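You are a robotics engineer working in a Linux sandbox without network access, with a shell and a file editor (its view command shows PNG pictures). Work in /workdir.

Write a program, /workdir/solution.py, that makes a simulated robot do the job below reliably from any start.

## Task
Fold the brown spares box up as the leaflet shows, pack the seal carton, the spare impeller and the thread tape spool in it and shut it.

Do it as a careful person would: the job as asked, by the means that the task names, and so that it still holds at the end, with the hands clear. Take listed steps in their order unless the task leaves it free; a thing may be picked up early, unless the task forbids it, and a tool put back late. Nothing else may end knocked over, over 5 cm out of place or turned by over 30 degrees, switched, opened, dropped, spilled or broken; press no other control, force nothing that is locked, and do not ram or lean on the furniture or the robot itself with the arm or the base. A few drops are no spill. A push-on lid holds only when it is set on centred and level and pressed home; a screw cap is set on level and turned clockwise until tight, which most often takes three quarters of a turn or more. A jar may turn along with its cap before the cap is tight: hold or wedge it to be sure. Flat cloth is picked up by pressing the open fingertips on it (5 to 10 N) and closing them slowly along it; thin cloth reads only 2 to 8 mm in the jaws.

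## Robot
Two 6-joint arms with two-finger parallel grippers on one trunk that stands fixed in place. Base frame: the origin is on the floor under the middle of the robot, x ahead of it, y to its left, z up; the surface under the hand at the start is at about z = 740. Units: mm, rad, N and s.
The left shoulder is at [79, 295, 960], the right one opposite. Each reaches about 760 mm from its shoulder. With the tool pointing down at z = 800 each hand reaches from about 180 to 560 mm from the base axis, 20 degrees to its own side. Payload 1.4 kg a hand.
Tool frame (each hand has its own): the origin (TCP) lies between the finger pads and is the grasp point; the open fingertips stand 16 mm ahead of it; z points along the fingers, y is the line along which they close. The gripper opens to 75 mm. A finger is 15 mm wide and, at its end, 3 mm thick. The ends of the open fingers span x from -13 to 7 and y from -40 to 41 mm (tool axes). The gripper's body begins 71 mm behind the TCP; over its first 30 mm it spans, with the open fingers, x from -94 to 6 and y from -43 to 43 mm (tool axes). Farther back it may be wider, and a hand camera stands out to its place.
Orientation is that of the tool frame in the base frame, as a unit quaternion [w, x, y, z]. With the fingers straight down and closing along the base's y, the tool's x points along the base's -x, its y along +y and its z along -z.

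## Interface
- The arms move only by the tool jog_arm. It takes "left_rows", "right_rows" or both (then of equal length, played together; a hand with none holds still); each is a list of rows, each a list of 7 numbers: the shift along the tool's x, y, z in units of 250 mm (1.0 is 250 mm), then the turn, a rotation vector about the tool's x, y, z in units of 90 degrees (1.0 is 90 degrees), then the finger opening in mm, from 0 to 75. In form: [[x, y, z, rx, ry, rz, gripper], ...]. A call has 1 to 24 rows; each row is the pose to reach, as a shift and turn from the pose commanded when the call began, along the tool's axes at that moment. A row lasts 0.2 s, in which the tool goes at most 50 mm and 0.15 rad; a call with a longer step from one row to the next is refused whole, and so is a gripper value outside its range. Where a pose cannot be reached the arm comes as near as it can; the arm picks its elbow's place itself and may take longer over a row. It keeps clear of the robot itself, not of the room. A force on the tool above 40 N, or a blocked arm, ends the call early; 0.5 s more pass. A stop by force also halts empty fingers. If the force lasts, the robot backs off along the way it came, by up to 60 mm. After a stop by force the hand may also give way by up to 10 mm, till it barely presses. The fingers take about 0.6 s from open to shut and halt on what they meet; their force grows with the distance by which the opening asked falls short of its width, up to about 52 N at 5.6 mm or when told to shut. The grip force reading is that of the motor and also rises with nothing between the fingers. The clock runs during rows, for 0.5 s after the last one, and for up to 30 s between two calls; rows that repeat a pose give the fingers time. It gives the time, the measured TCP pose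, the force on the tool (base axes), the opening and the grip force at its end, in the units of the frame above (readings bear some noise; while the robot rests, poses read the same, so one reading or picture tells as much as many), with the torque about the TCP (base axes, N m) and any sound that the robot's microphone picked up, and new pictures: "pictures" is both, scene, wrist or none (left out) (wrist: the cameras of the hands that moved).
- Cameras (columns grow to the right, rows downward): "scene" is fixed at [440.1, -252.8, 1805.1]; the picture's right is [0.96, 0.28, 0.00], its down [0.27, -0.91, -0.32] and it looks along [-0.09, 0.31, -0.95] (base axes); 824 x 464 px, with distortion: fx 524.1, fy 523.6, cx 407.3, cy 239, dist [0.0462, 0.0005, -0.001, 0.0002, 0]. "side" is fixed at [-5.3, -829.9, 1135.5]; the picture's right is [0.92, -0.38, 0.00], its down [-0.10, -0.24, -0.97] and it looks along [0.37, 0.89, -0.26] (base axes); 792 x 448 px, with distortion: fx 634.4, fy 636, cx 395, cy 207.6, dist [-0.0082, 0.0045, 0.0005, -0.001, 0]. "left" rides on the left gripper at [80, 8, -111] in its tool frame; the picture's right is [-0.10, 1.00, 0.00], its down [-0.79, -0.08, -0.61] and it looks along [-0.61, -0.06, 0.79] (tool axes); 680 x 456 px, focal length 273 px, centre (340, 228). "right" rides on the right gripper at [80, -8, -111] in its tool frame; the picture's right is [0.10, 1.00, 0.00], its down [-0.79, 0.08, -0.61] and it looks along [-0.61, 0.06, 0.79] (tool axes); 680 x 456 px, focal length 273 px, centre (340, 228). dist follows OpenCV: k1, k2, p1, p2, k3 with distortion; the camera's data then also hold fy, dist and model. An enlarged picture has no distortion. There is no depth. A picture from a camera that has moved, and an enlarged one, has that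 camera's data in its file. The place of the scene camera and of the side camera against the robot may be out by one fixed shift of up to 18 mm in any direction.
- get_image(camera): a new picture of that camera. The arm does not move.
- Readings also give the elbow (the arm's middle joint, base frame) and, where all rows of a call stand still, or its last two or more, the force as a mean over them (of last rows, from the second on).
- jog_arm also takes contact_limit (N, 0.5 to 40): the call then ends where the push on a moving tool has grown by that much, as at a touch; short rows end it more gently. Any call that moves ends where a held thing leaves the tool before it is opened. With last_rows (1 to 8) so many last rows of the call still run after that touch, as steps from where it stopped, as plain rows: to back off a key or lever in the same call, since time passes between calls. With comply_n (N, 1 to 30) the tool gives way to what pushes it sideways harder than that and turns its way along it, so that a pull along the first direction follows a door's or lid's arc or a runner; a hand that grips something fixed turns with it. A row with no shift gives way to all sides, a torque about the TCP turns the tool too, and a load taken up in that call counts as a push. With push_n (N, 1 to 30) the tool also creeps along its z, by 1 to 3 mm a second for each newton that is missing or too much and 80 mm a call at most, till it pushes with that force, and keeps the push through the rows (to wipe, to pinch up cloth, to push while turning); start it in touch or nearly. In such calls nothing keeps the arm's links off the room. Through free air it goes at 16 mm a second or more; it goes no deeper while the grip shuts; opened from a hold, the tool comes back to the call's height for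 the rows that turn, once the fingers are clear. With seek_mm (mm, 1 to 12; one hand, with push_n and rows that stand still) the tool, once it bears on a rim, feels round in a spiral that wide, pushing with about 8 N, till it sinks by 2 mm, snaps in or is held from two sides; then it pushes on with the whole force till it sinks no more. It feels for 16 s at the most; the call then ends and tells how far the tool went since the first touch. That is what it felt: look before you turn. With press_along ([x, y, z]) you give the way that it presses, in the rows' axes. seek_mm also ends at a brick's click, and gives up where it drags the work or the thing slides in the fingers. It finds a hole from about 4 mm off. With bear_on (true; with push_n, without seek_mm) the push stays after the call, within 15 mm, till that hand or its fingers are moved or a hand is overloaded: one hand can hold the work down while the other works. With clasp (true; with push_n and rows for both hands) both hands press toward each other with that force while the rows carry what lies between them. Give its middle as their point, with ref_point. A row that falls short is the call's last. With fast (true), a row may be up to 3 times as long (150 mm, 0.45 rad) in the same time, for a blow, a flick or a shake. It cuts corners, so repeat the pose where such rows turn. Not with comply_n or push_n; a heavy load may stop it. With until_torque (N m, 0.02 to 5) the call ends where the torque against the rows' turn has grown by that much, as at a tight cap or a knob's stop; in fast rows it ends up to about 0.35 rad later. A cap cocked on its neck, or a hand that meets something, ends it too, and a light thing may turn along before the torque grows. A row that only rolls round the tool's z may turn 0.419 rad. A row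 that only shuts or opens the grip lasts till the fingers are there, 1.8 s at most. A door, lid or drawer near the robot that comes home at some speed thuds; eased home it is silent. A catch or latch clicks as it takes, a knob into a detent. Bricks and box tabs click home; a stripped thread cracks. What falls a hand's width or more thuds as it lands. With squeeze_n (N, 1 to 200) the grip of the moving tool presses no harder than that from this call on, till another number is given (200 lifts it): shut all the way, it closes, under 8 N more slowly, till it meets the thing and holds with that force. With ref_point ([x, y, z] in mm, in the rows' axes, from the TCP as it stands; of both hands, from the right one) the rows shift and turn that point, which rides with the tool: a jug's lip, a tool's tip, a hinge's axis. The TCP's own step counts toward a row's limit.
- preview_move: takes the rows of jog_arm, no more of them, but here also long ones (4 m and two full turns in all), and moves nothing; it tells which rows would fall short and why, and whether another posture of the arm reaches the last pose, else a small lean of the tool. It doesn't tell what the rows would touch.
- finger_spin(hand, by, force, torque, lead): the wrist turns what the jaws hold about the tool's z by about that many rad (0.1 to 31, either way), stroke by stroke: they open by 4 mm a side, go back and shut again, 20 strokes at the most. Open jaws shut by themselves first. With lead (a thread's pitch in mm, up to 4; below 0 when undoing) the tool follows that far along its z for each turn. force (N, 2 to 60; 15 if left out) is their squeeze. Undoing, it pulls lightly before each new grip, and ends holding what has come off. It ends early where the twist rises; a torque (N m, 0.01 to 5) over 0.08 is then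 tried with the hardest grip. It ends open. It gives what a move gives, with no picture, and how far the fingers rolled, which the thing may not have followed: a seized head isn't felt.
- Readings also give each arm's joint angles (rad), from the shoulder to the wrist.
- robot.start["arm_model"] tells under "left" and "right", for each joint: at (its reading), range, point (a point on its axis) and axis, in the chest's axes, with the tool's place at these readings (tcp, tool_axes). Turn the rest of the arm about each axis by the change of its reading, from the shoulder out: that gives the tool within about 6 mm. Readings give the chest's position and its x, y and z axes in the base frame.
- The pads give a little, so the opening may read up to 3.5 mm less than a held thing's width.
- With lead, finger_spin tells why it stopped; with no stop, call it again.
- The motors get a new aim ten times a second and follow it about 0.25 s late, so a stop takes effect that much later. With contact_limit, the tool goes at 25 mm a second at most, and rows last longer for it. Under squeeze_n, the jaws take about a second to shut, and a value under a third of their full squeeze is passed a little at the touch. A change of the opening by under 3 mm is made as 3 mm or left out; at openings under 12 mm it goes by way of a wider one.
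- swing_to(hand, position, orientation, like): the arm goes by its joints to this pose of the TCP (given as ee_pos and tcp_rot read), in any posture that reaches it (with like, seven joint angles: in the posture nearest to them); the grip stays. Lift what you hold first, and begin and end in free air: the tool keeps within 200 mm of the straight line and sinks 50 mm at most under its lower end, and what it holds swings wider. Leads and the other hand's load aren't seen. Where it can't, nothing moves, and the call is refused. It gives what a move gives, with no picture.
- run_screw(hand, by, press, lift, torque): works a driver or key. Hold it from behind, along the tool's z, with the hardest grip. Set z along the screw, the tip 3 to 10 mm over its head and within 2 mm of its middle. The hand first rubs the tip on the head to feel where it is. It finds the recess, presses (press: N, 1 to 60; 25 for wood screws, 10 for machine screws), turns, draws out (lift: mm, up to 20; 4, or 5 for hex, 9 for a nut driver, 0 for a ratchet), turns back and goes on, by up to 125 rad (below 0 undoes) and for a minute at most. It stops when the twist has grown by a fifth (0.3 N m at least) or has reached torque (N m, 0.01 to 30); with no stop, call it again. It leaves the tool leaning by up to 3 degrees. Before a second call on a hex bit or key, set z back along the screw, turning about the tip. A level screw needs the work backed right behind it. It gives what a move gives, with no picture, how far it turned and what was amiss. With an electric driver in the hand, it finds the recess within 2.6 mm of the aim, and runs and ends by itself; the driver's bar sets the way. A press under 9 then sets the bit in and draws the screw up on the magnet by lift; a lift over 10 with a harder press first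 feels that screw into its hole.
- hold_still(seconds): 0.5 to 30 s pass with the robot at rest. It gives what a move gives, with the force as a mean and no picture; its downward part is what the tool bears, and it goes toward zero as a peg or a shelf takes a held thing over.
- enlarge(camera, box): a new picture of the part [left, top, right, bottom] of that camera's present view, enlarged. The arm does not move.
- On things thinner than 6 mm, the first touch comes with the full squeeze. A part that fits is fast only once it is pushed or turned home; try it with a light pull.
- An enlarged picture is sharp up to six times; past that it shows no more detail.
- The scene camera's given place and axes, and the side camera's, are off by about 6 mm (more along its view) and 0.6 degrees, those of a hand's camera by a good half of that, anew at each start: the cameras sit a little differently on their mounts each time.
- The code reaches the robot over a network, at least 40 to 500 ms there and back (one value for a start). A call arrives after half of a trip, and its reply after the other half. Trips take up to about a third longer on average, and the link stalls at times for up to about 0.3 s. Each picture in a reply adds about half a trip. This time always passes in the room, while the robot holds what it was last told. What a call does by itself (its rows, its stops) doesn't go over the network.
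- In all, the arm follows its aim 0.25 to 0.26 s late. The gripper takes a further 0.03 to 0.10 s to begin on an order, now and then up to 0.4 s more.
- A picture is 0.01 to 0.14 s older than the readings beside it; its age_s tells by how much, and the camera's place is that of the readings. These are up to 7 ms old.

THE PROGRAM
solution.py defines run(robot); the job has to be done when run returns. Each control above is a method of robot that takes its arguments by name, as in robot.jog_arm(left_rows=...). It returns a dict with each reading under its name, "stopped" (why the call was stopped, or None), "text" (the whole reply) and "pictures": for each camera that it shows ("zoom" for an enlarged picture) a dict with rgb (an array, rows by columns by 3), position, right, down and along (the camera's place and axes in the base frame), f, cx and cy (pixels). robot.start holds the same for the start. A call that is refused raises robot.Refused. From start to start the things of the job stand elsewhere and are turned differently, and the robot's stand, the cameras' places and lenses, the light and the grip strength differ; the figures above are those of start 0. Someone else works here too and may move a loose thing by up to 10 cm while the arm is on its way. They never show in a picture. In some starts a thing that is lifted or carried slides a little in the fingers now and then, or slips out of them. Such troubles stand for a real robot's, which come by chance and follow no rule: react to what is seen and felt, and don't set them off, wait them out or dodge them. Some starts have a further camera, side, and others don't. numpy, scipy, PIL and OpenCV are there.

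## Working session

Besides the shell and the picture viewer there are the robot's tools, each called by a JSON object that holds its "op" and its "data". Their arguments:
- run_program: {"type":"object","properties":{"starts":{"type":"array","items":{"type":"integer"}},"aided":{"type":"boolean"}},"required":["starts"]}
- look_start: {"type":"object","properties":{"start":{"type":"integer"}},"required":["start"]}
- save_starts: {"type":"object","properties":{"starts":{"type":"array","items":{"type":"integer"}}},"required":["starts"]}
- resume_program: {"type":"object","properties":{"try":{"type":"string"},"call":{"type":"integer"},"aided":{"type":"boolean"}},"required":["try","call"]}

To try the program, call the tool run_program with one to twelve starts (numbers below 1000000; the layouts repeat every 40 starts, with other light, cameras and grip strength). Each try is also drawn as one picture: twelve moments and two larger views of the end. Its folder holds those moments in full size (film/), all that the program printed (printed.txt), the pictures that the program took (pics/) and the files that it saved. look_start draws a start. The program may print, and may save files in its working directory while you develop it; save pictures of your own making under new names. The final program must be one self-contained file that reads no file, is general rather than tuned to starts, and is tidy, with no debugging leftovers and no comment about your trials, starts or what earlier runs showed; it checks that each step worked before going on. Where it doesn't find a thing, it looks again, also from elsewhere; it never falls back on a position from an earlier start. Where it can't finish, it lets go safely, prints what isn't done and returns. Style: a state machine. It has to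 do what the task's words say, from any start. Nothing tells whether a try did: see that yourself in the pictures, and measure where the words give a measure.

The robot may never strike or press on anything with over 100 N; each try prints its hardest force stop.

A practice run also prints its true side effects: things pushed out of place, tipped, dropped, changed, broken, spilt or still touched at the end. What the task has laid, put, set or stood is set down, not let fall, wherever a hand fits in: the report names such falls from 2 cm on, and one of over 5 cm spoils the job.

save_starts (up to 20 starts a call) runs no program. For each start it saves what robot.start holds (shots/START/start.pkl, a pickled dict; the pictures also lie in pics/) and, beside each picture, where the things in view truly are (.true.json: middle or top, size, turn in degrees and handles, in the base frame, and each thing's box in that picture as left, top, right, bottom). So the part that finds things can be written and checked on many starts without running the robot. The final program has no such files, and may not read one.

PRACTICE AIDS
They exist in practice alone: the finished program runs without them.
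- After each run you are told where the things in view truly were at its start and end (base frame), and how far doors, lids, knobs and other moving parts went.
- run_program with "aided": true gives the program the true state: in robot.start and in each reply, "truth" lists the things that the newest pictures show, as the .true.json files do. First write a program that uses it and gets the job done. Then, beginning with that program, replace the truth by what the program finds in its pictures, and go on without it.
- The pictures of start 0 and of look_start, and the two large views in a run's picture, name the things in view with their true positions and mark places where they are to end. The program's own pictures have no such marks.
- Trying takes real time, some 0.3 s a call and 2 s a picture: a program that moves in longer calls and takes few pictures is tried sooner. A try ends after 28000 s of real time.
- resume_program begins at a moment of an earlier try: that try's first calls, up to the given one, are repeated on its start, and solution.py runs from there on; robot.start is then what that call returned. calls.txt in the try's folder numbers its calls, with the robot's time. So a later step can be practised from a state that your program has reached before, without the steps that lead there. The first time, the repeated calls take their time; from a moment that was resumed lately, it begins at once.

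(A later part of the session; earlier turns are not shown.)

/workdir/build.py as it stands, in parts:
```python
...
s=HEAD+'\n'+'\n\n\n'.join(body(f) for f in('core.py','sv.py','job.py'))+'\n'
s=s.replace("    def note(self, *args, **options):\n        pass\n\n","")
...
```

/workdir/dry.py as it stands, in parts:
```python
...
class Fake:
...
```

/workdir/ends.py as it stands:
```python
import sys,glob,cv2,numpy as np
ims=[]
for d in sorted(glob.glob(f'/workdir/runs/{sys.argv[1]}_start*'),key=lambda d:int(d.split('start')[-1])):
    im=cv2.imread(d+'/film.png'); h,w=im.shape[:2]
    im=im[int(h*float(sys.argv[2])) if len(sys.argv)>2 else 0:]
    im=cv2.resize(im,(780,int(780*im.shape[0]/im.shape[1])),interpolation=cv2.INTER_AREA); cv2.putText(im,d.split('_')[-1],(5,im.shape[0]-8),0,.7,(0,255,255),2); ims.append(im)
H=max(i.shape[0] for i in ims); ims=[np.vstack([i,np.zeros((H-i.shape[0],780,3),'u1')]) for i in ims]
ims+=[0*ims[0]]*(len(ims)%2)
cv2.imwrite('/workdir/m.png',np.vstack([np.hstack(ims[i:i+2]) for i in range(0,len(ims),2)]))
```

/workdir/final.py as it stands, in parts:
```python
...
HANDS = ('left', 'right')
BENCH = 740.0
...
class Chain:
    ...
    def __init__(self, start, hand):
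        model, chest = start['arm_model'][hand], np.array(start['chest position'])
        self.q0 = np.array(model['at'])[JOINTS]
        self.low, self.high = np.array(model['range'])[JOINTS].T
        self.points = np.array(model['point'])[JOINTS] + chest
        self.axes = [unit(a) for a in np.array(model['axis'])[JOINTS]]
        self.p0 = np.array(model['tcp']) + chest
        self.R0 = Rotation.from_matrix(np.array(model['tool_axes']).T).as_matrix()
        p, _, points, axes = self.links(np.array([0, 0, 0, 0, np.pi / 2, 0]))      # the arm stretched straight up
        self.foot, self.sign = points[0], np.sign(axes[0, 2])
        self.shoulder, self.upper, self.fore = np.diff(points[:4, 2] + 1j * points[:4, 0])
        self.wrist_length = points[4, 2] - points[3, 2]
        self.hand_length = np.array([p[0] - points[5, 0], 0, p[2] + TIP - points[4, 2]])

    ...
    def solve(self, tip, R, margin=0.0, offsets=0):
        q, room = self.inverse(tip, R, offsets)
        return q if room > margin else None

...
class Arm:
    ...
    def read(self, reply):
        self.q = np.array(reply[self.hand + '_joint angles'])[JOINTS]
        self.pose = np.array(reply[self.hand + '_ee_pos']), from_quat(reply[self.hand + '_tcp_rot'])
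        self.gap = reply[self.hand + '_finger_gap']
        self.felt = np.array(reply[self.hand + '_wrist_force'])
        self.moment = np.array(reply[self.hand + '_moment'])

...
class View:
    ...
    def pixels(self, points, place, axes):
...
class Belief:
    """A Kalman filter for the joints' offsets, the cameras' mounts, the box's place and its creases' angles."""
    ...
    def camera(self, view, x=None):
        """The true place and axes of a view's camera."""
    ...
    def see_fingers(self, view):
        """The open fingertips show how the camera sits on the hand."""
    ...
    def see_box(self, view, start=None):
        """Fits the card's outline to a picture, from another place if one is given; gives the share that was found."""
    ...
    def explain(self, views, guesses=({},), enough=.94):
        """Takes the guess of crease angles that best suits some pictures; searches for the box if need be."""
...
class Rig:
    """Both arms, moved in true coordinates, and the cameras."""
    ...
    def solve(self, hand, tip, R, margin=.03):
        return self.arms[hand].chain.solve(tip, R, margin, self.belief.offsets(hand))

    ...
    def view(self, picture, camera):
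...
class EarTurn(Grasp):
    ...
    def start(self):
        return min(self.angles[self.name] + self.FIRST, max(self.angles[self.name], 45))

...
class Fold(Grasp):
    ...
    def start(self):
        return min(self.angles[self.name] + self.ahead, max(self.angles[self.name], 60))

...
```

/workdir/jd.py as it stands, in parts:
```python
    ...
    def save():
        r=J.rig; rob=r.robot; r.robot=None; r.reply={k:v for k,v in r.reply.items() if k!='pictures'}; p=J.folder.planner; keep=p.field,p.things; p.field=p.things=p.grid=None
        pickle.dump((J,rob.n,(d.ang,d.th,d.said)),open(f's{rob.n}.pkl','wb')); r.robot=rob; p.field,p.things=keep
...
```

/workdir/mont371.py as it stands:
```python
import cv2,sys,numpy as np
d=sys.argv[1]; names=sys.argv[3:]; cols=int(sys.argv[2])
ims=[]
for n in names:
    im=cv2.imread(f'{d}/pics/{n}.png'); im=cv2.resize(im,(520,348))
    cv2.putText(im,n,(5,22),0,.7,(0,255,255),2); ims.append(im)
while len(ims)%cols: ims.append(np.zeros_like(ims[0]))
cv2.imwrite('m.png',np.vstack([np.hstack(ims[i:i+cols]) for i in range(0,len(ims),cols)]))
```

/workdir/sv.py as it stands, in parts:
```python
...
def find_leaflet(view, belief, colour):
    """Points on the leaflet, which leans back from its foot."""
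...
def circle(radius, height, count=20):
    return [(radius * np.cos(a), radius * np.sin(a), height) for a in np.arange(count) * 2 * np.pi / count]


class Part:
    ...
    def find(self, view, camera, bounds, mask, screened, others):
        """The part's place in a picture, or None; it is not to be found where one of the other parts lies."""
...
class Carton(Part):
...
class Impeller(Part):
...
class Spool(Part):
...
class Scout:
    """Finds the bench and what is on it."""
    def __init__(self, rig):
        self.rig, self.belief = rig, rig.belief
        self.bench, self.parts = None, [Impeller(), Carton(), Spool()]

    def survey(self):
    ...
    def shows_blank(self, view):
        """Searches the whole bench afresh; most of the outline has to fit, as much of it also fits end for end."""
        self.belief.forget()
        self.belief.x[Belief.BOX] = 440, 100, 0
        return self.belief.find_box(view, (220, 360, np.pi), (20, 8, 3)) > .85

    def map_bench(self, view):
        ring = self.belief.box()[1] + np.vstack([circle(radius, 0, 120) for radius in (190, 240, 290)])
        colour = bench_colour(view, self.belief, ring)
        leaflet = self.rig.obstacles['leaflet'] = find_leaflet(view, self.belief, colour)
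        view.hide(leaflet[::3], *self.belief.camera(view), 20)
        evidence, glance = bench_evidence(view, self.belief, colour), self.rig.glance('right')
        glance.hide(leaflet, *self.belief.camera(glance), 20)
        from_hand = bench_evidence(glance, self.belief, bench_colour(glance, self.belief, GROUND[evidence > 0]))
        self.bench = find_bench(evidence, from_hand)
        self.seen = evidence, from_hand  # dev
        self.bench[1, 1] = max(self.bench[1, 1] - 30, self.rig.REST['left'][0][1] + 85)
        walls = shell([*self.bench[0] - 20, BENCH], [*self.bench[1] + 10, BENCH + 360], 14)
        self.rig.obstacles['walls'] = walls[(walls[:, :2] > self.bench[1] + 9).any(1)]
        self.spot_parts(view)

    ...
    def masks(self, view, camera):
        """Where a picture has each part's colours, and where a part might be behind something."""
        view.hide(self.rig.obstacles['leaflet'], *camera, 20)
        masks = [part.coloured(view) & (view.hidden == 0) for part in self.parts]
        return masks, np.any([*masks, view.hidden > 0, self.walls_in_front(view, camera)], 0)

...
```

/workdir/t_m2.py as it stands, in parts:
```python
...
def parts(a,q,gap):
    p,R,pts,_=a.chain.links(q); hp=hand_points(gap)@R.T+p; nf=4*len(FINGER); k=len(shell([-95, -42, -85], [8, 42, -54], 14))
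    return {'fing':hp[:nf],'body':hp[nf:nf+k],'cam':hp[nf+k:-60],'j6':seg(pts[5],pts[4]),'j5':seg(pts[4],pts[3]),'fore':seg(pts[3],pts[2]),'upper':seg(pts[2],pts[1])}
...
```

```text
truly, parts that move: brown spares box left back ear turns from 90 (shut) to 0 (open) degrees: 0 at the start, -20.1 to 147.7 on the way, 90 at the end; brown spares box left side turns from 90 (shut) to 0 (open) degrees: -0 at the start, -0 to 145.1 on the way, 88.7 at the end; brown spares box left lid wing turns from 90 (shut) to 0 (open) degrees: 0 at the start, 0 to 149.3 on the way, 88.2 at the end; brown spares box back wall turns from 90 (shut) to 0 (open) degrees: -0 at the start, -0.9 to 90.4 on the way, 87.8 at the end; brown spares box left front ear turns from 90 (shut) to 0 (open) degrees: -0 at the start, -19.8 to 147.9 on the way, 89.6 at the end; brown spares box lid turns from 90 (shut) to 0 (open) degrees: -0 at the start, -2.2 to 94.6 on the way, 94.6 at the end; brown spares box front wall turns from 90 (shut) to 0 (open) degrees: -0 at the start, -2.2 to 90.5 on the way, 89.6 at the end; brown spares box lid flap turns from 90 (shut) to 0 (open) degrees: -0 at the start, -0 to 122 on the way, 85.2 at the end
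The box is folded, packed and shut.

start 398: the program ran to its end; ended at 2108 s after 812 calls; force stops 0; side effects: none; picture: runs/137_start398/film.png
truly, at the start (base frame, mm): brown spares box middle [458.0, 189.0, 741.0], turned 173.0 degrees; seal carton middle [455.0, -198.0, 752.0], turned -165.0 degrees; brown spares box inside top [458.0, 187.0, 743.0], turned 173.0 degrees; spare impeller middle [343.0, -190.0, 751.0], turned -73.0 degrees; thread tape spool middle [672.0, -174.0, 749.0], turned 162.0 degrees; brown spares box right back ear middle [333.0, 112.0, 741.0], turned to 0.0 degrees (shut 90.0, open 0.0); brown spares box right lid wing middle [333.0, 17.0, 741.0], turned to 0.0 degrees (shut 90.0, open 0.0); brown spares box right side middle [345.0, 203.0, 741.0], turned to -0.0 degrees (shut 90.0, open 0.0); brown spares box back wall middle [446.0, 95.0, 741.0], turned to -0.0 degrees (shut 90.0, open 0.0); brown spares box lid middle [435.0, 7.0, 741.0], turned to -0.0 degrees (shut 90.0, open 0.0); brown spares box right front ear middle [357.0, 295.0, 741.0], turned to -0.0 degrees (shut 90.0, open 0.0); brown spares box lid flap middle [424.0, -76.0, 741.0], turned to -0.0 degrees (shut 90.0, open 0.0); brown spares box front wall middle [470.0, 283.0, 741.0], turned to -0.0 degrees (shut 90.0, open 0.0); brown spares box left back ear middle [560.0, 83.0, 741.0], turned to 0.0 degrees (shut 90.0, open 0.0); brown spares box left lid wing middle [536.0, -9.0, 741.0], turned to 0.0 degrees (shut 90.0, open 0.0); brown spares box wall top middle [474.0, 313.0, 741.0], turned to -0.0 degrees (shut 90.0, open 0.0)
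truly, at the end (base frame, mm): brown spares box middle [389.0, -50.0, 741.0], turned -178.0 degrees; seal carton middle [442.0, -36.0, 755.0], turned -90.0 degrees; brown spares box inside top [389.0, -52.0, 743.0], turned -178.0 degrees; spare impeller middle [391.0, -69.0, 754.0], turned -27.0 degrees; thread tape spool middle [348.0, -37.0, 757.0], turned 113.0 degrees; brown spares box right back ear middle [334.0, -115.0, 769.0], turned to 89.5 degrees (shut 90.0, open 0.0); brown spares box back wall middle [391.0, -118.0, 769.0], turned to 87.8 degrees (shut 90.0, open 0.0)
truly, parts that move: brown spares box right back ear turns from 90 (shut) to 0 (open) degrees: 0 at the start, -26.3 to 147.6 on the way, 89.5 at the end; brown spares box right lid wing turns from 90 (shut) to 0 (open) degrees: 0 at the start, 0 to 148.2 on the way, 88.2 at the end; brown spares box right side turns from 90 (shut) to 0 (open) degrees: -0 at the start, -0 to 147.3 on the way, 89.7 at the end; brown spares box back wall turns from 90 (shut) to 0 (open) degrees: -0 at the start, -1.1 to 90.4 on the way, 87.8 at the end; brown spares box lid turns from 90 (shut) to 0 (open) degrees: -0 at the start, -3.9 to 94.7 on the way, 94.7 at the end; brown spares box right front ear turns from 90 (shut) to 0 (open) degrees: -0 at the start, -26 to 147.6 on the way, 89.6 at the end; brown spares box lid flap turns from 90 (shut) to 0 (open) degrees: -0 at the start, -0 to 123.6 on the way, 85.1 at the end; brown spares box front wall turns from 90 (shut) to 0 (open) degrees: -0 at the start, -1.7 to 90.5 on the way, 89.6 at the end
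While standing the sides up: the box does not look as expected.
While standing the sides up: the box does not look as expected.
While standing the sides up: the box does not look as expected.
While packing the parts: the seal carton has been moved.
The box is folded, packed and shut.

start 399: the program ran to its end; ended at 1457 s after 583 calls; force stops 0; side effects: none; picture: runs/137_start399/film.png
truly, at the start (base frame, mm): brown spares box middle [456.0, 173.0, 741.0], turned 8.0 degrees; seal carton middle [354.0, -123.0, 752.0], turned 108.0 degrees; brown spares box inside top [456.0, 175.0, 743.0], turned 8.0 degrees; spare impeller middle [515.0, -71.0, 751.0], turned 11.0 degrees; thread tape spool middle [687.0, -180.0, 749.0], turned 145.0 degrees; brown spares box left side middle [343.0, 157.0, 741.0], turned to -0.0 degrees (shut 90.0, open 0.0); brown spares box left back ear middle [330.0, 248.0, 741.0], turned to 0.0 degrees (shut 90.0, open 0.0); brown spares box back wall middle [442.0, 266.0, 741.0], turned to -0.0 degrees (shut 90.0, open 0.0); brown spares box left front ear middle [356.0, 65.0, 741.0], turned to -0.0 degrees (shut 90.0, open 0.0); brown spares box left lid wing middle [328.0, 343.0, 741.0], turned to 0.0 degrees (shut 90.0, open 0.0); brown spares box front wall middle [469.0, 80.0, 741.0], turned to -0.0 degrees (shut 90.0, open 0.0); brown spares box lid middle [429.0, 354.0, 741.0], turned to -0.0 degrees (shut 90.0, open 0.0); brown spares box wall top middle [474.0, 49.0, 741.0], turned to -0.0 degrees (shut 90.0, open 0.0); brown spares box inner wall middle [478.0, 19.0, 741.0], turned to -0.0 degrees (shut 90.0, open 0.0); brown spares box right side middle [569.0, 190.0, 741.0], turned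 to -0.0 degrees (shut 90.0, open 0.0); brown spares box right back ear middle [555.0, 281.0, 741.0], turned to 0.0 degrees (shut 90.0, open 0.0)
truly, at the end (base frame, mm): brown spares box middle [488.0, 240.0, 741.0], turned 15.0 degrees; seal carton middle [441.0, 218.0, 755.0], turned -74.0 degrees; brown spares box inside top [488.0, 241.0, 743.0], turned 15.0 degrees; spare impeller middle [481.0, 253.0, 754.0], turned -123.0 degrees; thread tape spool middle [533.0, 238.0, 752.0], turned -109.0 degrees; brown spares box left back ear middle [416.0, 286.0, 769.0], turned to 89.5 degrees (shut 90.0, open 0.0); brown spares box back wall middle [471.0, 305.0, 769.0], turned to 87.8 degrees (shut 90.0, open 0.0); brown spares box left lid wing middle [407.0, 223.0, 773.0], turned to 88.8 degrees (shut 90.0, open 0.0); brown spares box left side middle [405.0, 217.0, 769.0], turned to 89.7 degrees (shut 90.0, open 0.0); brown spares box lid middle [486.0, 247.0, 794.0], turned to 94.5 degrees (shut 90.0, open 0.0); brown spares box right back ear middle [527.0, 316.0, 769.0], turned to 89.5 degrees (shut 90.0, open 0.0); brown spares box left front ear middle [450.0, 164.0, 769.0], turned to 89.6 degrees (shut 90.0, open 0.0); brown spares box wall top middle [505.0, 178.0, 797.0], turned to 81.7 degrees (shut 90.0, open 0.0); brown spares box right lid wing middle [566.0, 266.0, 773.0], turned to 89.0 degrees (shut 90.0, open 0.0); brown spares box lid flap middle [503.0, 186.0, 768.0], turned to 85.3 degrees (shut 90.0, open 0.0); brown spares box inner wall middle [504.0, 182.0, 770.0], turned to 97.5 degrees (shut 90.0, open 0.0)
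truly, parts that move: brown spares box left side turns from 90 (shut) to 0 (open) degrees: -0 at the start, -0 to 145.8 on the way, 89.7 at the end; brown spares box left back ear turns from 90 (shut) to 0 (open) degrees: 0 at the start, -22 to 148 on the way, 89.5 at the end; brown spares box back wall turns from 90 (shut) to 0 (open) degrees: -0 at the start, -1.6 to 90.4 on the way, 87.8 at the end; brown spares box left front ear turns from 90 (shut) to 0 (open) degrees: -0 at the start, -21.8 to 148.7 on the way, 89.6 at the end; brown spares box left lid wing turns from 90 (shut) to 0 (open) degrees: 0 at the start, 0 to 149.2 on the way, 88.8 at the end; brown spares box front wall turns from 90 (shut) to 0 (open) degrees: -0 at the start, -2.2 to 90.6 on the way, 89.5 at the end; brown spares box lid turns from 90 (shut) to 0 (open) degrees: -0 at the start, -2.6 to 94.5 on the way, 94.5 at the end; brown spares box wall top turns from 90 (shut) to 0 (open) degrees: -0 at the start, -1.5 to 97.6 on the way, 81.7 at the end
The box is folded, packed and shut.
```

```bash
cd /workdir && cmp solution.py cand_136.py; python ends.py 137 .62; cp m.png ends137.png; ls runs/137_start387/pics | head -50 | tr '\n' ' '; ls runs/137_start387/pics | wc -l; sed -n 1,182p sv.py
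```

```text
000_left.json 000_left.png 000_right.json 000_right.png 000_scene.json 000_scene.png 000_side.json 000_side.png 008_scene.json 008_scene.png 012_scene.json 012_scene.png 016_scene.json 016_scene.png 017_right.json 017_right.png 019_left.json 019_left.png 025_right.json 025_right.png 029_scene.json 029_scene.png 030_right.json 030_right.png 031_scene.json 031_scene.png 033_left.json 033_left.png 037_right.json 037_right.png 041_right.json 041_right.png 047_left.json 047_left.png 050_left.json 050_left.png 053_left.json 053_left.png 057_left.json 057_left.png 059_left.json 059_left.png 062_left.json 062_left.png 065_left.json 065_left.png 067_left.json 067_left.png 071_left.json 071_left.png 1728
from itertools import islice
from core import *

# ---------------------------------------------------------------- the bench, the leaflet and the parts

BENCH_SIZE = 620, 1192
GROUND = np.stack(np.meshgrid(np.arange(40, 800, 4.), np.arange(-800, 960, 4.), BENCH, indexing='ij'), -1)[:, :, 0]
LEAFLET = np.array([(x, 192 * t, 265 * t) for x in range(-210, 211, 14) for t in np.linspace(0, 1, 24)])


def bench_colour(view, belief, points):
    """Redness, blueness and brightness of the bench, from points most of which lie on its free top."""
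    u, v = np.clip(view.pixels(points, *belief.camera(view)), 0, np.array(view.red.shape[::-1]) - 1).astype(int).T
    colours = np.c_[view.red[v, u], view.blue[v, u], view.light[v, u]][(view.hidden[v, u] == 0) & (view.card[v, u] < 0)]
    greenest = np.argsort(colours[:, 0] + colours[:, 1])
    return np.median(colours[greenest[:len(greenest) // 2 + 1]], 0)


def bench_evidence(view, belief, colour):
    """For each point of GROUND: 1 where a picture shows the bench, -1 where it shows something else, 0 where it tells nothing."""
    alike = (np.hypot(view.red - colour[0], view.blue - colour[1]) < .065) & (abs(view.light - colour[2]) < .6)
    evidence = np.where((view.card > 0) | (view.hidden > 0) & (view.hidden != view.BY_SHELF), 0, 2. * alike - 1)
    return map_coordinates(evidence, view.pixels(GROUND, *belief.camera(view)).transpose(2, 0, 1)[::-1], order=0)


def find_bench(evidence, from_hand):
    """The least and the greatest x and y of the bench's free top; where its ends are in doubt, the nearer ones."""
    xs, ys = GROUND[:, 0, 0], GROUND[0, :, 1]
    front = np.argmax(np.cumsum(evidence[xs < 450][::-1, abs(ys - 50) < 400].mean(1))[::-1])
    rim = -2 * np.ones(10)
    strips = sum(np.minimum(each[front + 8:front + 110].mean(0), .1) for each in (evidence, from_hand))
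    fit = np.convolve(strips, np.r_[rim, np.ones(BENCH_SIZE[1] // 4), rim], 'valid')
    ends = ys[np.flatnonzero(fit > fit.max() - 1.5) + len(rim)]
    return np.array([(xs[front], ends.max()), np.add((xs[front], ends.min()), BENCH_SIZE)])


def find_leaflet(view, belief, colour):
    """Points on the leaflet, which leans back from its foot."""
    evidence = np.clip((view.light - colour[2] + 3 * (view.red - colour[0]) - .27) / .1, -1, 1) * (view.card < 0)
    rim = [(x, 192 * t, 265 * t) for x in (-232, 232) for t in np.linspace(0, 1, 12)]
    rim += [(x, -20, 0) for x in range(-210, 211, 14)]
    place = view.match(evidence, LEAFLET[::7], rim, np.array([640, 150, -np.pi / 2]), (200, 360, rad(48)), (20, 5), *belief.camera(view))
    return LEAFLET @ turn(Z, place[2]).T + [*place[:2], BENCH]


def circle(radius, height, count=20):
    return [(radius * np.cos(a), radius * np.sin(a), height) for a in np.arange(count) * 2 * np.pi / count]


class Part:
    """A thing to be packed. The jaws close along its y; its place is its x, y and yaw."""

    name, corners, slot, is_round = '', None, None, True

    def __init__(self):
        self.place = None
        self.spot = None        # its place in the box frame, once it is packed
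        self.aside = None       # where it was laid out of the way
        self.missed = []        # places at which a hand looked for it in vain
        self.corners = np.array(self.corners, float)
        self.width, self.height = np.ptp(self.corners[:, 1:], axis=0)
        footprint = fill(outline_of(self.corners)[:, :2], 6)
        self.body = np.vstack([np.insert(footprint, 2, z, axis=1) for z in np.linspace(0, self.height, 4)])

    def coloured(self, view):
        """Where a picture has this part's colours."""
        raise NotImplementedError

    def glares(self, view):
        """Where a picture may show this part with a lamp's glare on it."""
        return False

    def directions(self):
        """Those toward which the hand's camera may point while it holds the part to pack it."""
        return range(0, 360, 15 if self.is_round else 180)

    def in_the_way(self):
        """Whether it is packed where a wing or the flap has to come down."""
        outline = self.corners[:, :2] @ turn(Z, self.spot[2])[:2, :2].T + self.spot[:2]
        return abs(outline[:, 0]).max() > 77.5 or outline[:, 1].min() < -52

    def catch(self, outward):
        """How far out from its middle lies the edge of its top over which a fingertip can draw it back."""
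        top = self.corners[self.corners[:, 2] == self.height]
        return (top @ turn(Z, self.place[2]).T @ outward).max()

    def points(self, place, shape=None):
        floor = BENCH + CARD * (self.spot is not None)
        return (self.body if shape is None else shape) @ turn(Z, place[2]).T + [*place[:2], floor]

    def outline(self, view, camera, place):
        return cv2.convexHull(view.pixels(self.points(place, self.corners), *camera).clip(-3e3, 3e3).astype('f4'))[:, 0]

    def share_shown(self, view, camera, mask):
        """How much of the part shows in its colours where it is expected."""
        outline = self.outline(view, camera, self.place).round().astype('i4')
        inside = cv2.fillConvexPoly(np.zeros_like(view.hidden), outline, 1) > 0
        return (mask & inside).sum() / (inside.sum() + 50)

    def lies_near(self, place, distance):
        return self.place is not None and place is not None and np.linalg.norm(place[:2] - self.place[:2]) < distance

    def may_lie_at(self, place, view, bounds):
        """Whether a patch of the part's colour at this place deserves belief; the floor may look the same."""
        misleading = view.camera not in HANDS and any(np.linalg.norm(place[:2] - missed[:2]) < 25 for missed in self.missed)
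        on_bench = (place[:2] > bounds[0] + (-20, 10)).all() and (place[:2] < bounds[1] + 20).all()
        return on_bench and not misleading and (self.place is None or self.lies_near(place, 150))

    def find(self, view, camera, bounds, mask, screened, others):
        """The part's place in a picture, or None; it is not to be found where one of the other parts lies."""
        against = np.where(screened, 0, np.where((view.card > 0) | self.glares(view), .3, 1)).astype('f4')
        patches = cv2.morphologyEx(mask.astype('u1'), cv2.MORPH_CLOSE, np.ones((3, 3)))
        _, labels, stats, middles = cv2.connectedComponentsWithStats(patches)
        best = .55, None
        for label in 1 + np.flatnonzero(stats[1:, 4] > 40):
            place = np.array([*view.on_plane(middles[label], BENCH + self.height / 2, *camera)[:2], 0])
            if self.may_lie_at(place, view, bounds):
                score, place = self.fit(view, camera, (mask & (labels == label)) - against, place)
                if not any(each.lies_near(place, 25) for each in others):
                    best = max(best, (score + .3 * (score > .55 and self.lies_near(place, 25)), place), key=lambda entry: entry[0])
        return best[1]

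    def fit(self, view, camera, evidence, place):
        """Lays the part's outline over a patch of its colour; gives how well they agree, and the place."""
        hull = self.outline(view, camera, place)
        size = np.ptp(hull, axis=0).max()
        if not (.25 < (evidence > 0).sum() / (cv2.contourArea(hull) + 1) < 1.6 and size < 300):
            return 0, place
        scale, corner = 60 / size, hull.mean(0) - size
        patch = cv2.warpAffine(evidence, np.c_[scale * np.eye(2), -scale * corner], (120, 120))

        def inside(place):
            corners = np.round((self.outline(view, camera, place) - corner) * scale * 16).astype('i4')
            return cv2.fillConvexPoly(np.zeros((120, 120), 'u1'), corners, 1, shift=4) > 0

        def best_of(places):
            return max(places, key=lambda place: patch[inside(place)].sum())

        moves = np.eye(3)[:2] if self.is_round else np.diag([1, 1, .04])
        for step in (6, 4, 3, 2, 2, 1, 1, .5, .5):
            if step > 2 and not self.is_round:
                place = best_of([place + yaw * Z for yaw in rad(np.arange(-90, 90, 10))])
            for move in moves:
                place = best_of([place + k * step * move for k in (0, -1, 1, -2, 2)])
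        covered = inside(place)
        hits, spilt = patch[covered].clip(0).sum(), patch[~covered].clip(0).sum()
        misses = -patch[covered].clip(None, 0).sum()
        return hits / (hits + misses + spilt + 1) * (hits > .4 * covered.sum()), place


class Carton(Part):
    name, slot, is_round = 'seal carton', (-53, -12), False
    corners = list(product((-20, 20), (-27.5, 27.5), (0, 24)))

    def coloured(self, view):
        return (view.blue > .12) & (view.blue - view.red > .24)

    def glares(self, view):
        return (view.blue - view.red > .1) | (view.light > 5.4)


class Impeller(Part):
    name, slot = 'spare impeller', (-5, 29)
    corners = circle(26, 0) + circle(25, 11) + circle(7, 22)

    def coloured(self, view):
        return view.red > .42


class Spool(Part):
    name, slot = 'thread tape spool', (44, -16)
    corners = circle(27, 0) + circle(27, 18)

    def catch(self, outward):
        return -10      # the near edge of its hole

    def coloured(self, view):
        around = cv2.morphologyEx(view.light, cv2.MORPH_OPEN, np.ones((21, 21) if view.camera == 'scene' else (71, 71)))
        bright = view.light > np.maximum(around + .33, np.median(view.light[view.hidden == 0]) + .27)
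        return bright & (abs(view.red - view.blue) < .27) | (view.red < -.33) & (view.blue < -.17)
```

View /workdir/runs/137_start387/film.png

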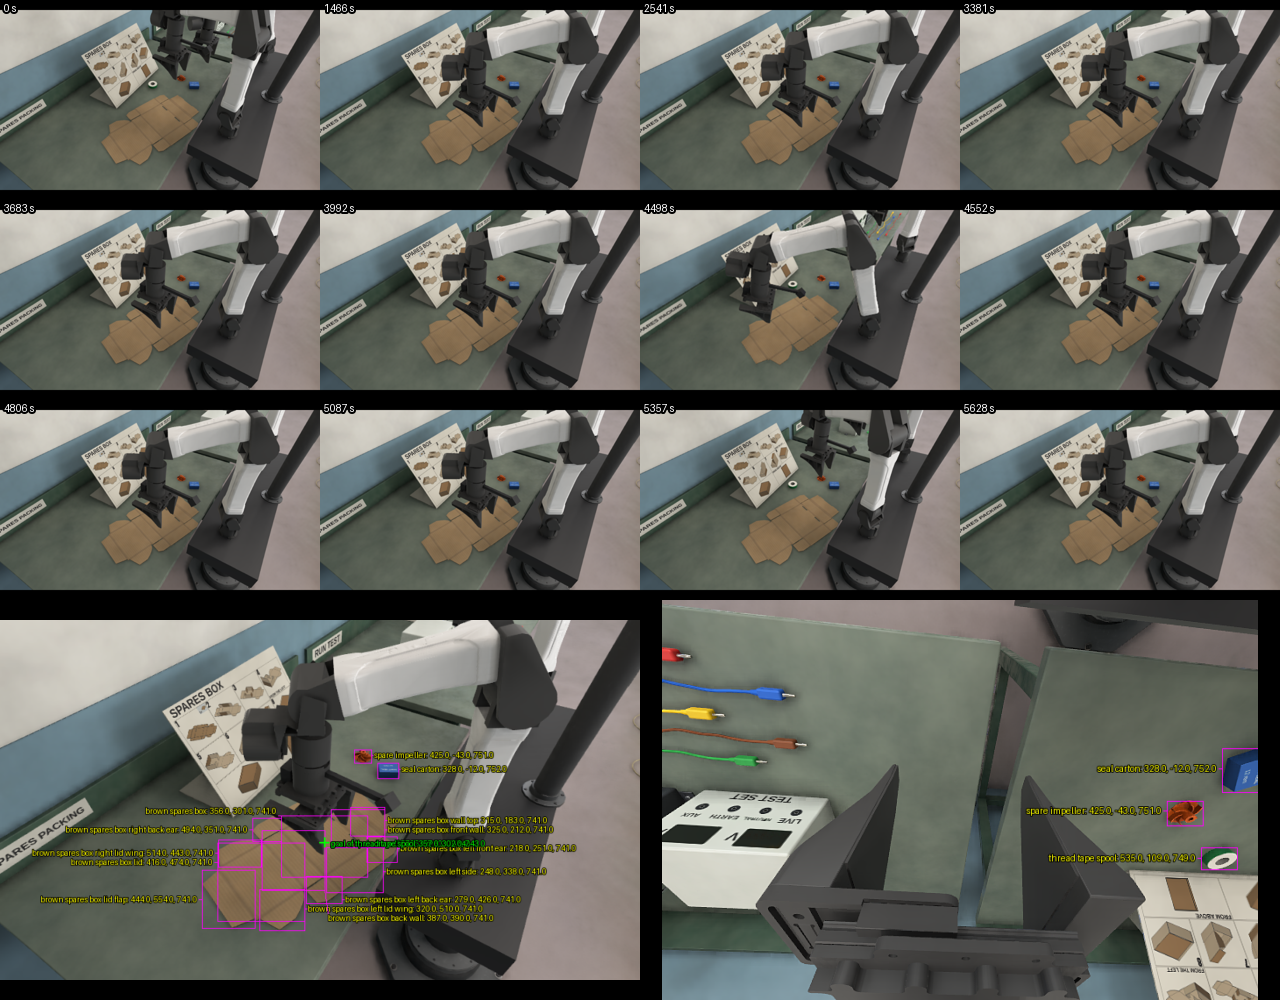

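View /workdir/ends137.png

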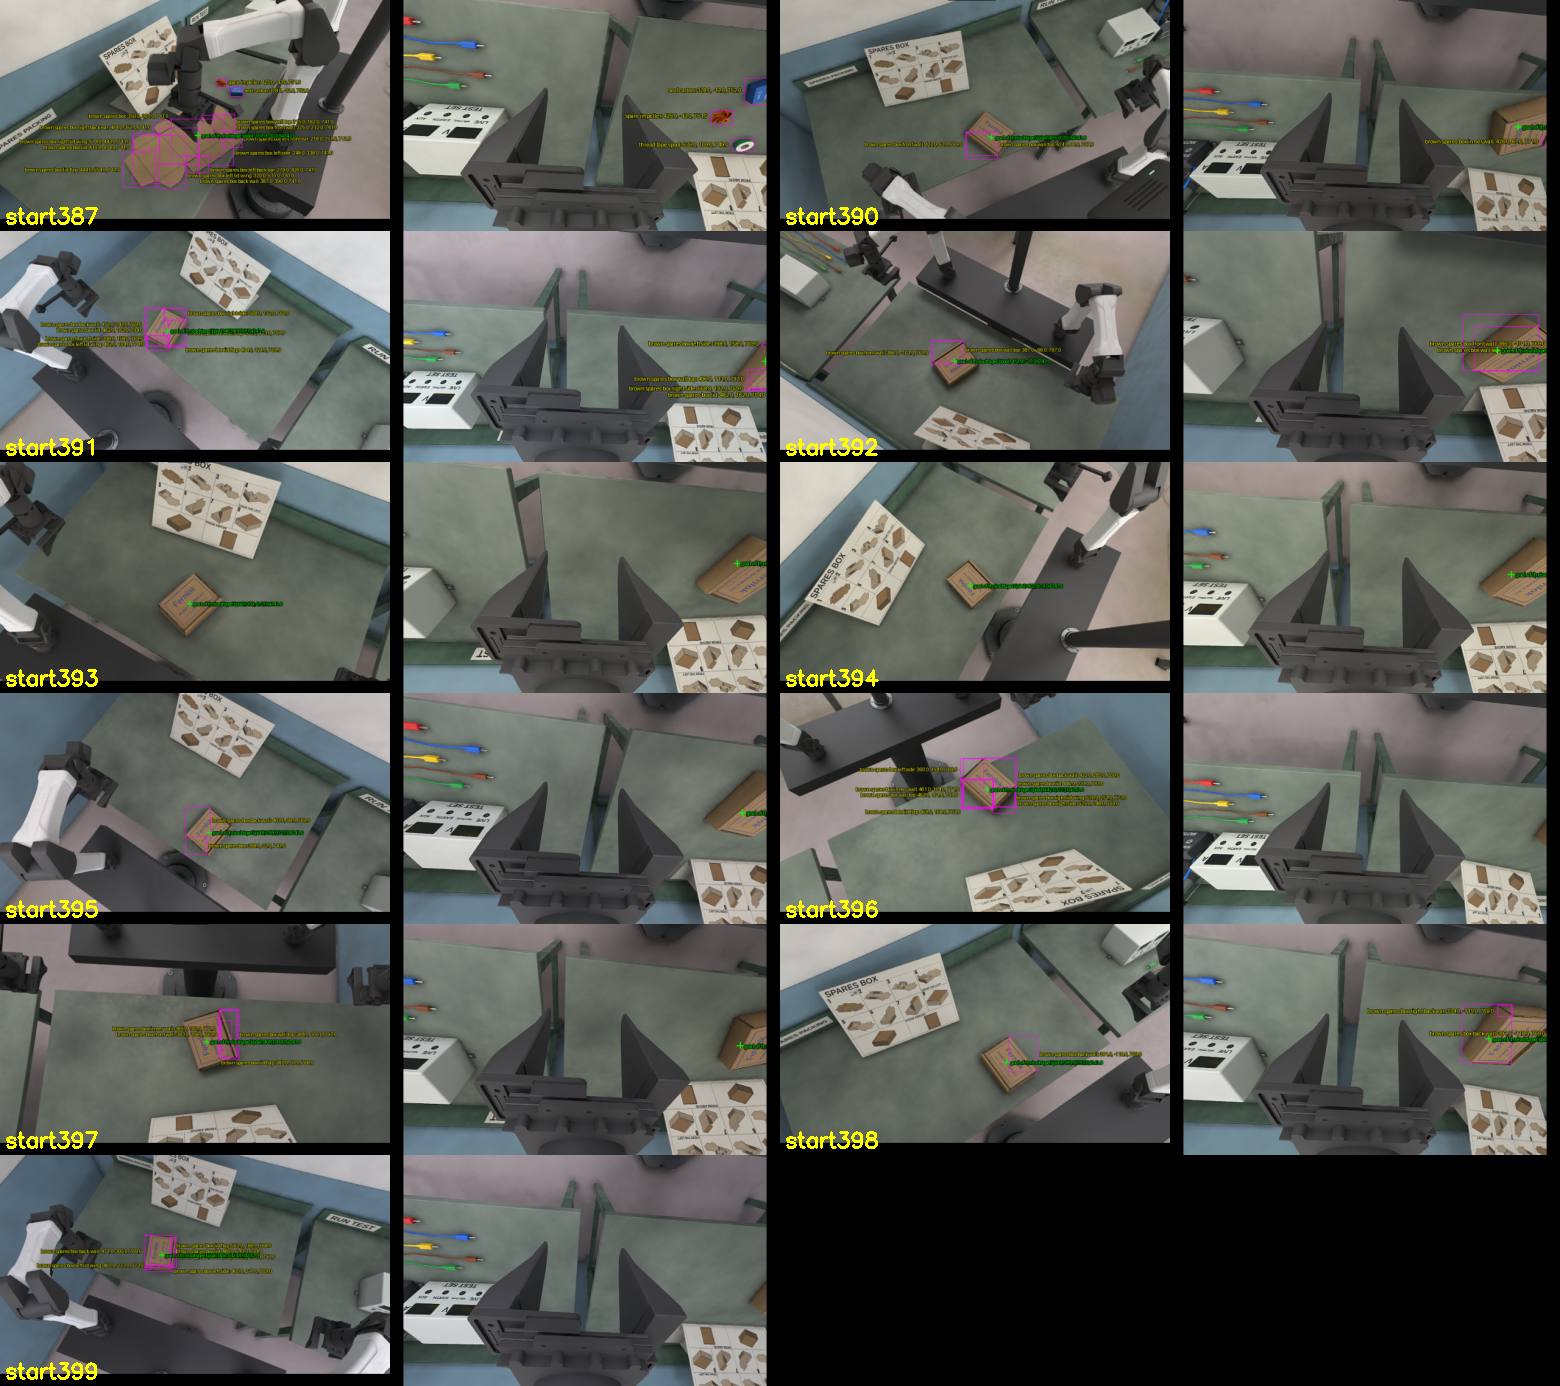

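```bash
cd /workdir && cat > t391.py <<'EOF'
from dry import *
import cv2
from PIL import Image
F=Fake(387); rig=Rig(F); s=Scout(rig); b=rig.belief
D='runs/137_start387/pics/'
def pic(n): return {**json.load(open(D+n+'.json')),'rgb':np.array(Image.open(D+n+'.png').convert('RGB'))}
g=rig.view(F.start['pictures']['right'],'right'); v0=rig.view(F.start['pictures']['scene'],'scene'); vl=rig.view(F.start['pictures']['left'],'left')
print(s.shows_blank(v0)); b.see_fingers(vl); print(b.explain([vl])); b.see_fingers(g); print(b.explain([g]), b.x[Belief.BOX])
for h in HANDS: rig.arms[h].q = rig.arms[h].chain.solve(*rig.REST[h])
v=rig.view(pic('029_scene'),'scene'); print(b.see_box(v))
rig.glance=lambda h:g
s.map_bench(v); L=rig.obstacles['leaflet']; foot=L[L[:,2]<BENCH+1]; print('foot',foot[0],foot[-1],'to spool',np.linalg.norm(foot[:,:2]-(535,109),axis=1).min())
ims=[]
for name,w in (('parked',v),('start scene',v0),('left',vl),('right',g)):
    cam=b.camera(w); masks,scr=s.masks(w,cam); print(name,s.parts[2].find(w,cam,s.bench,masks[2],scr,s.parts[:2]))
    im=w.rgb.copy(); im[w.hidden>0]=im[w.hidden>0]//2+np.array([0,0,90],'u1'); im[masks[2]]=(255,0,255)
    for u,k in w.pixels(L,*cam): cv2.circle(im,(int(u),int(k)),1,(255,255,0),-1)
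    ims.append(cv2.resize(im,(760,460)))
Image.fromarray(np.vstack([np.hstack(ims[:2]),np.hstack(ims[2:])])).save('m.png')
EOF
python t391.py; python mont371.py runs/137_start387 3 012_scene 033_left 037_right 041_right 047_left 050_left >/dev/null 2>&1 && cp m.png m2.png; python t391.py >/dev/null
```

```text
True
0.9959514170040485
1.0 [354.2 299.4  -0.3]
0.9951219512195122
foot [566.9 373.9 740. ] [523.1 -43.9 740. ] to spool 4.174000364493435
parked None
start scene None
left None
right None
```

View /workdir/m.png

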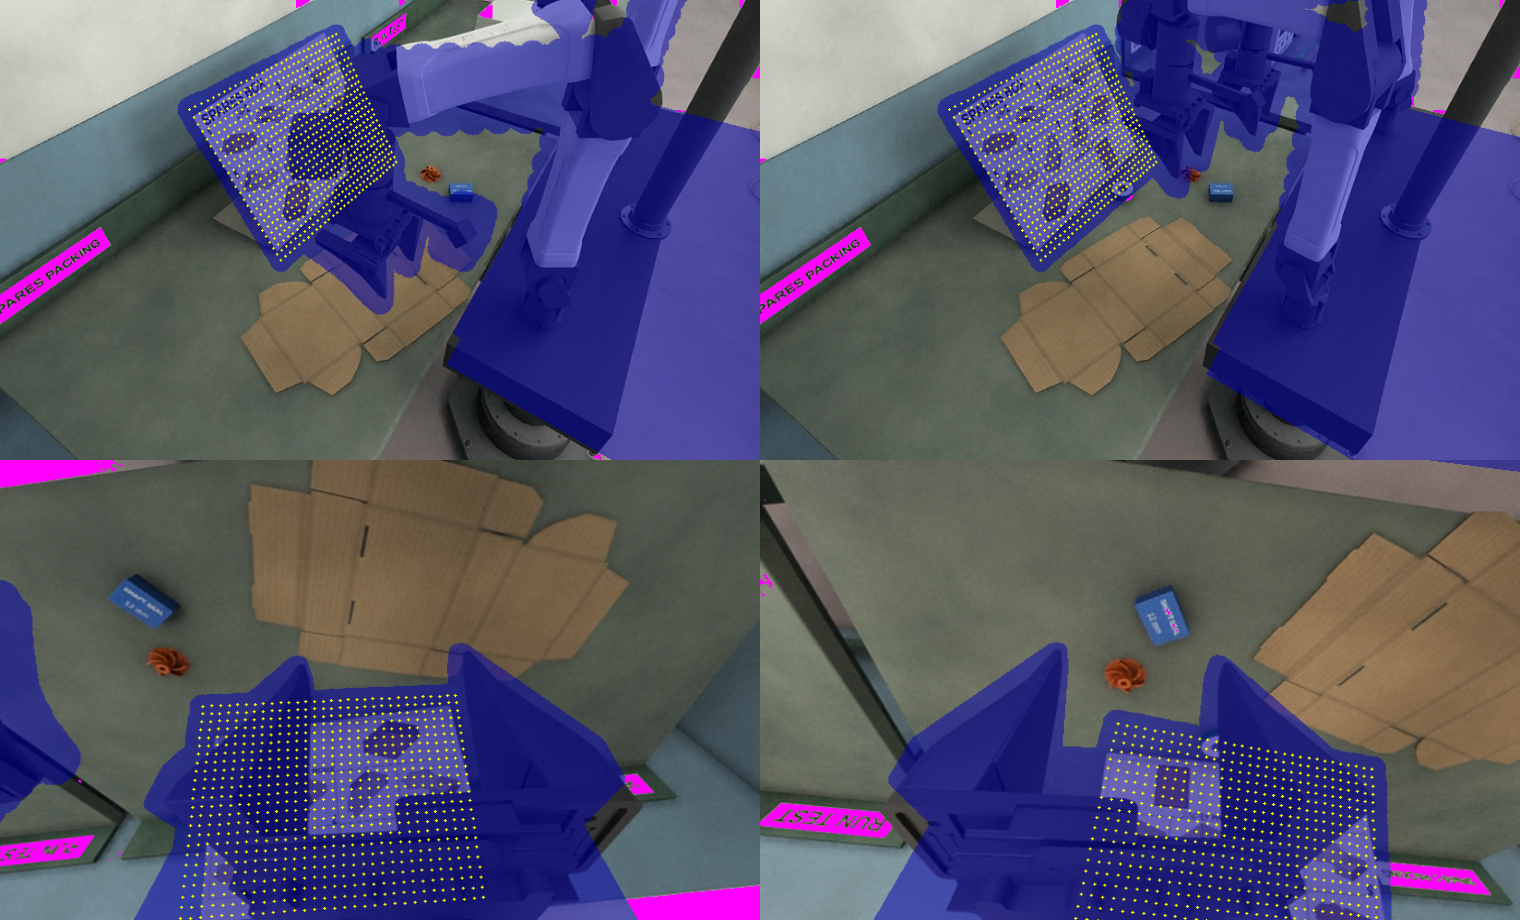

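```bash
cd /workdir && python - <<'EOF'
s=open('sv.py').read()
old="""        self.bench, self.parts = None, [Impeller(), Carton(), Spool()]
"""
assert old in s
s=s.replace(old,old+"""        self.before_parking = rig.view(rig.reply['pictures']['scene'], 'scene')
""")
old="""        leaflet = self.rig.obstacles['leaflet'] = find_leaflet(view, self.belief, colour)
"""
assert old in s
s=s.replace(old,"""        leaflet = find_leaflet(view, self.belief, colour)
        now, before = (share_hidden(each, self.belief, leaflet) for each in (view, self.before_parking))
        if now > before + .15:      # a parked arm is in front of it
            leaflet = find_leaflet(self.before_parking, self.belief, colour)
        self.rig.obstacles['leaflet'] = leaflet
""")
old="def circle(radius"
s=s.replace(old,'''def share_hidden(view, belief, points):
    return map_coordinates(view.hidden, view.pixels(points, *belief.camera(view)).T[::-1], order=0).astype(bool).mean()


'''+old,1)
open('sv.py','w').write(s)
EOF
cat > t392.py <<'EOF'
from dry import *
import cv2
from PIL import Image
F=Fake(387); rig=Rig(F); s=Scout(rig); b=rig.belief
D='runs/137_start387/pics/'
def pic(n): return {**json.load(open(D+n+'.json')),'rgb':np.array(Image.open(D+n+'.png').convert('RGB'))}
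g=rig.view(F.start['pictures']['right'],'right'); v0=rig.view(F.start['pictures']['scene'],'scene'); vl=rig.view(F.start['pictures']['left'],'left')
print(s.shows_blank(v0)); b.see_fingers(vl); b.explain([vl]); b.see_fingers(g); b.explain([g])
for h in HANDS: rig.arms[h].q = rig.arms[h].chain.solve(*rig.REST[h])
v=rig.view(pic('029_scene'),'scene'); print(b.see_box(v))
rig.glance=lambda h:g
import sv
sh=sv.share_hidden
def sh2(*a): r=sh(*a); print('share',round(r,2)); return r
sv.share_hidden=sh2
s.map_bench(v); L=rig.obstacles['leaflet']; foot=L[L[:,2]<BENCH+1]; print('foot',foot[0],foot[-1],'to spool',np.linalg.norm(foot[:,:2]-(535,109),axis=1).min())
ims=[]; mounts={'left':vl,'right':g}
for n in ['033_left','037_right','041_right','047_left','050_left','053_left','057_left','059_left']:
    h=n[4:]; p=pic(n); arm=rig.arms[h]; m=mounts[h]
    R=np.array([p['right'],p['down'],p['along']]).T@m.mount_axes; R=Rotation.from_matrix(R).as_matrix(); t=np.array(p['position'])-R@m.mount
    q=arm.chain.solve(t+16*R[:,2],R,-.03)
    if q is None: print(n,'no q'); continue
    keep=arm.q,arm.pose; arm.q,arm.pose=q,(t,R); w=rig.view(p,h); arm.q,arm.pose=keep
    cam=b.camera(w); masks,scr=s.masks(w,cam); print(n,s.parts[2].find(w,cam,s.bench,masks[2],scr,s.parts[:2]))
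    im=w.rgb.copy(); im[w.hidden>0]=im[w.hidden>0]//2+np.array([0,0,90],'u1'); im[masks[2]]=(255,0,255)
    ims.append(cv2.resize(im,(500,335)))
ims=(ims+[ims[0]*0]*9)[:9]
im=v0.rgb.copy()
for u,k in v0.pixels(L,*b.camera(v0)): cv2.circle(im,(int(u),int(k)),1,(255,255,0),-1)
ims[8]=cv2.resize(im,(500,335))
Image.fromarray(np.vstack([np.hstack(ims[i:i+3]) for i in (0,3,6)])).save('m.png')
EOF
python t392.py
```

```text
True
0.9951219512195122
share 0.51
share 0.1
foot [600.9 345.  740. ] [599.1 -75.  740. ] to spool 64.90692081427565
033_left None
037_right None
041_right [531.4  90.4   0. ]
047_left [526.8 108.3   0. ]
050_left [528.5 109.9   0. ]
053_left None
057_left [531.8 108.5   0. ]
059_left None
```

View /workdir/m.png

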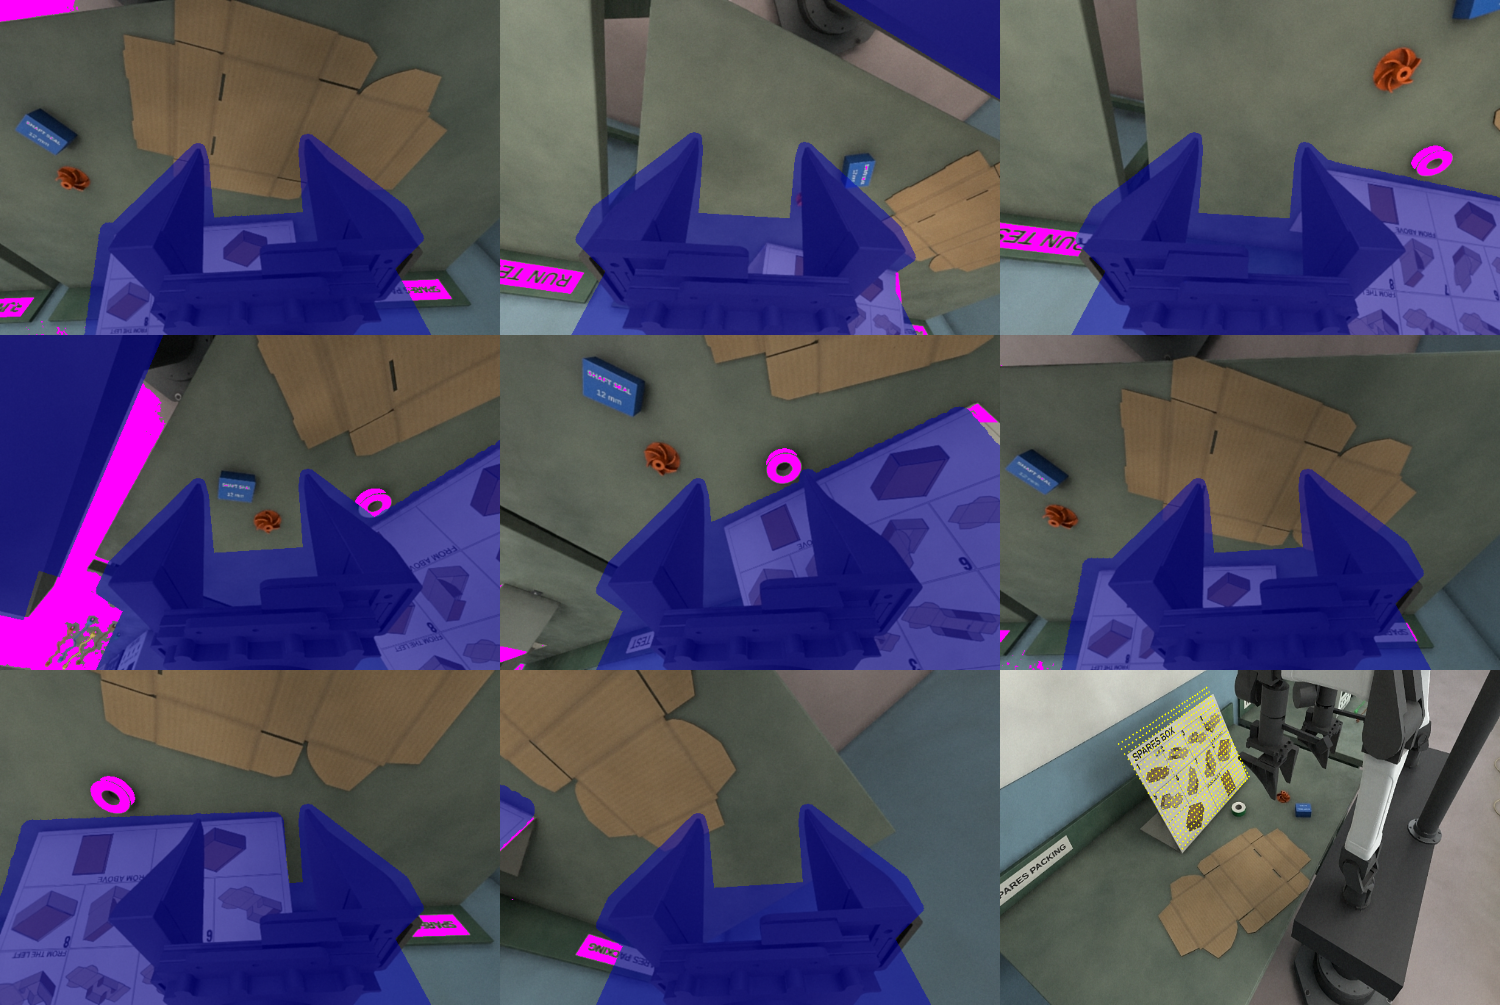

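```bash
cd /workdir && python build.py s; diff cand_136.py solution.py; python -c "import solution" && cp solution.py cand_138.py; grep -nE "# dev|truth|open\(|pickle" solution.py
```

```text
2877 lines
972a973,976
> def share_hidden(view, belief, points):
>     return map_coordinates(view.hidden, view.pixels(points, *belief.camera(view)).T[::-1], order=0).astype(bool).mean()
> 
> 
1116a1121
>         self.before_parking = rig.view(rig.reply['pictures']['scene'], 'scene')
1155c1160,1164
<         leaflet = self.rig.obstacles['leaflet'] = find_leaflet(view, self.belief, colour)
---
>         leaflet = find_leaflet(view, self.belief, colour)
>         now, before = (share_hidden(each, self.belief, leaflet) for each in (view, self.before_parking))
>         if now > before + .15:      # a parked arm is in front of it
>             leaflet = find_leaflet(self.before_parking, self.belief, colour)
>         self.rig.obstacles['leaflet'] = leaflet
```

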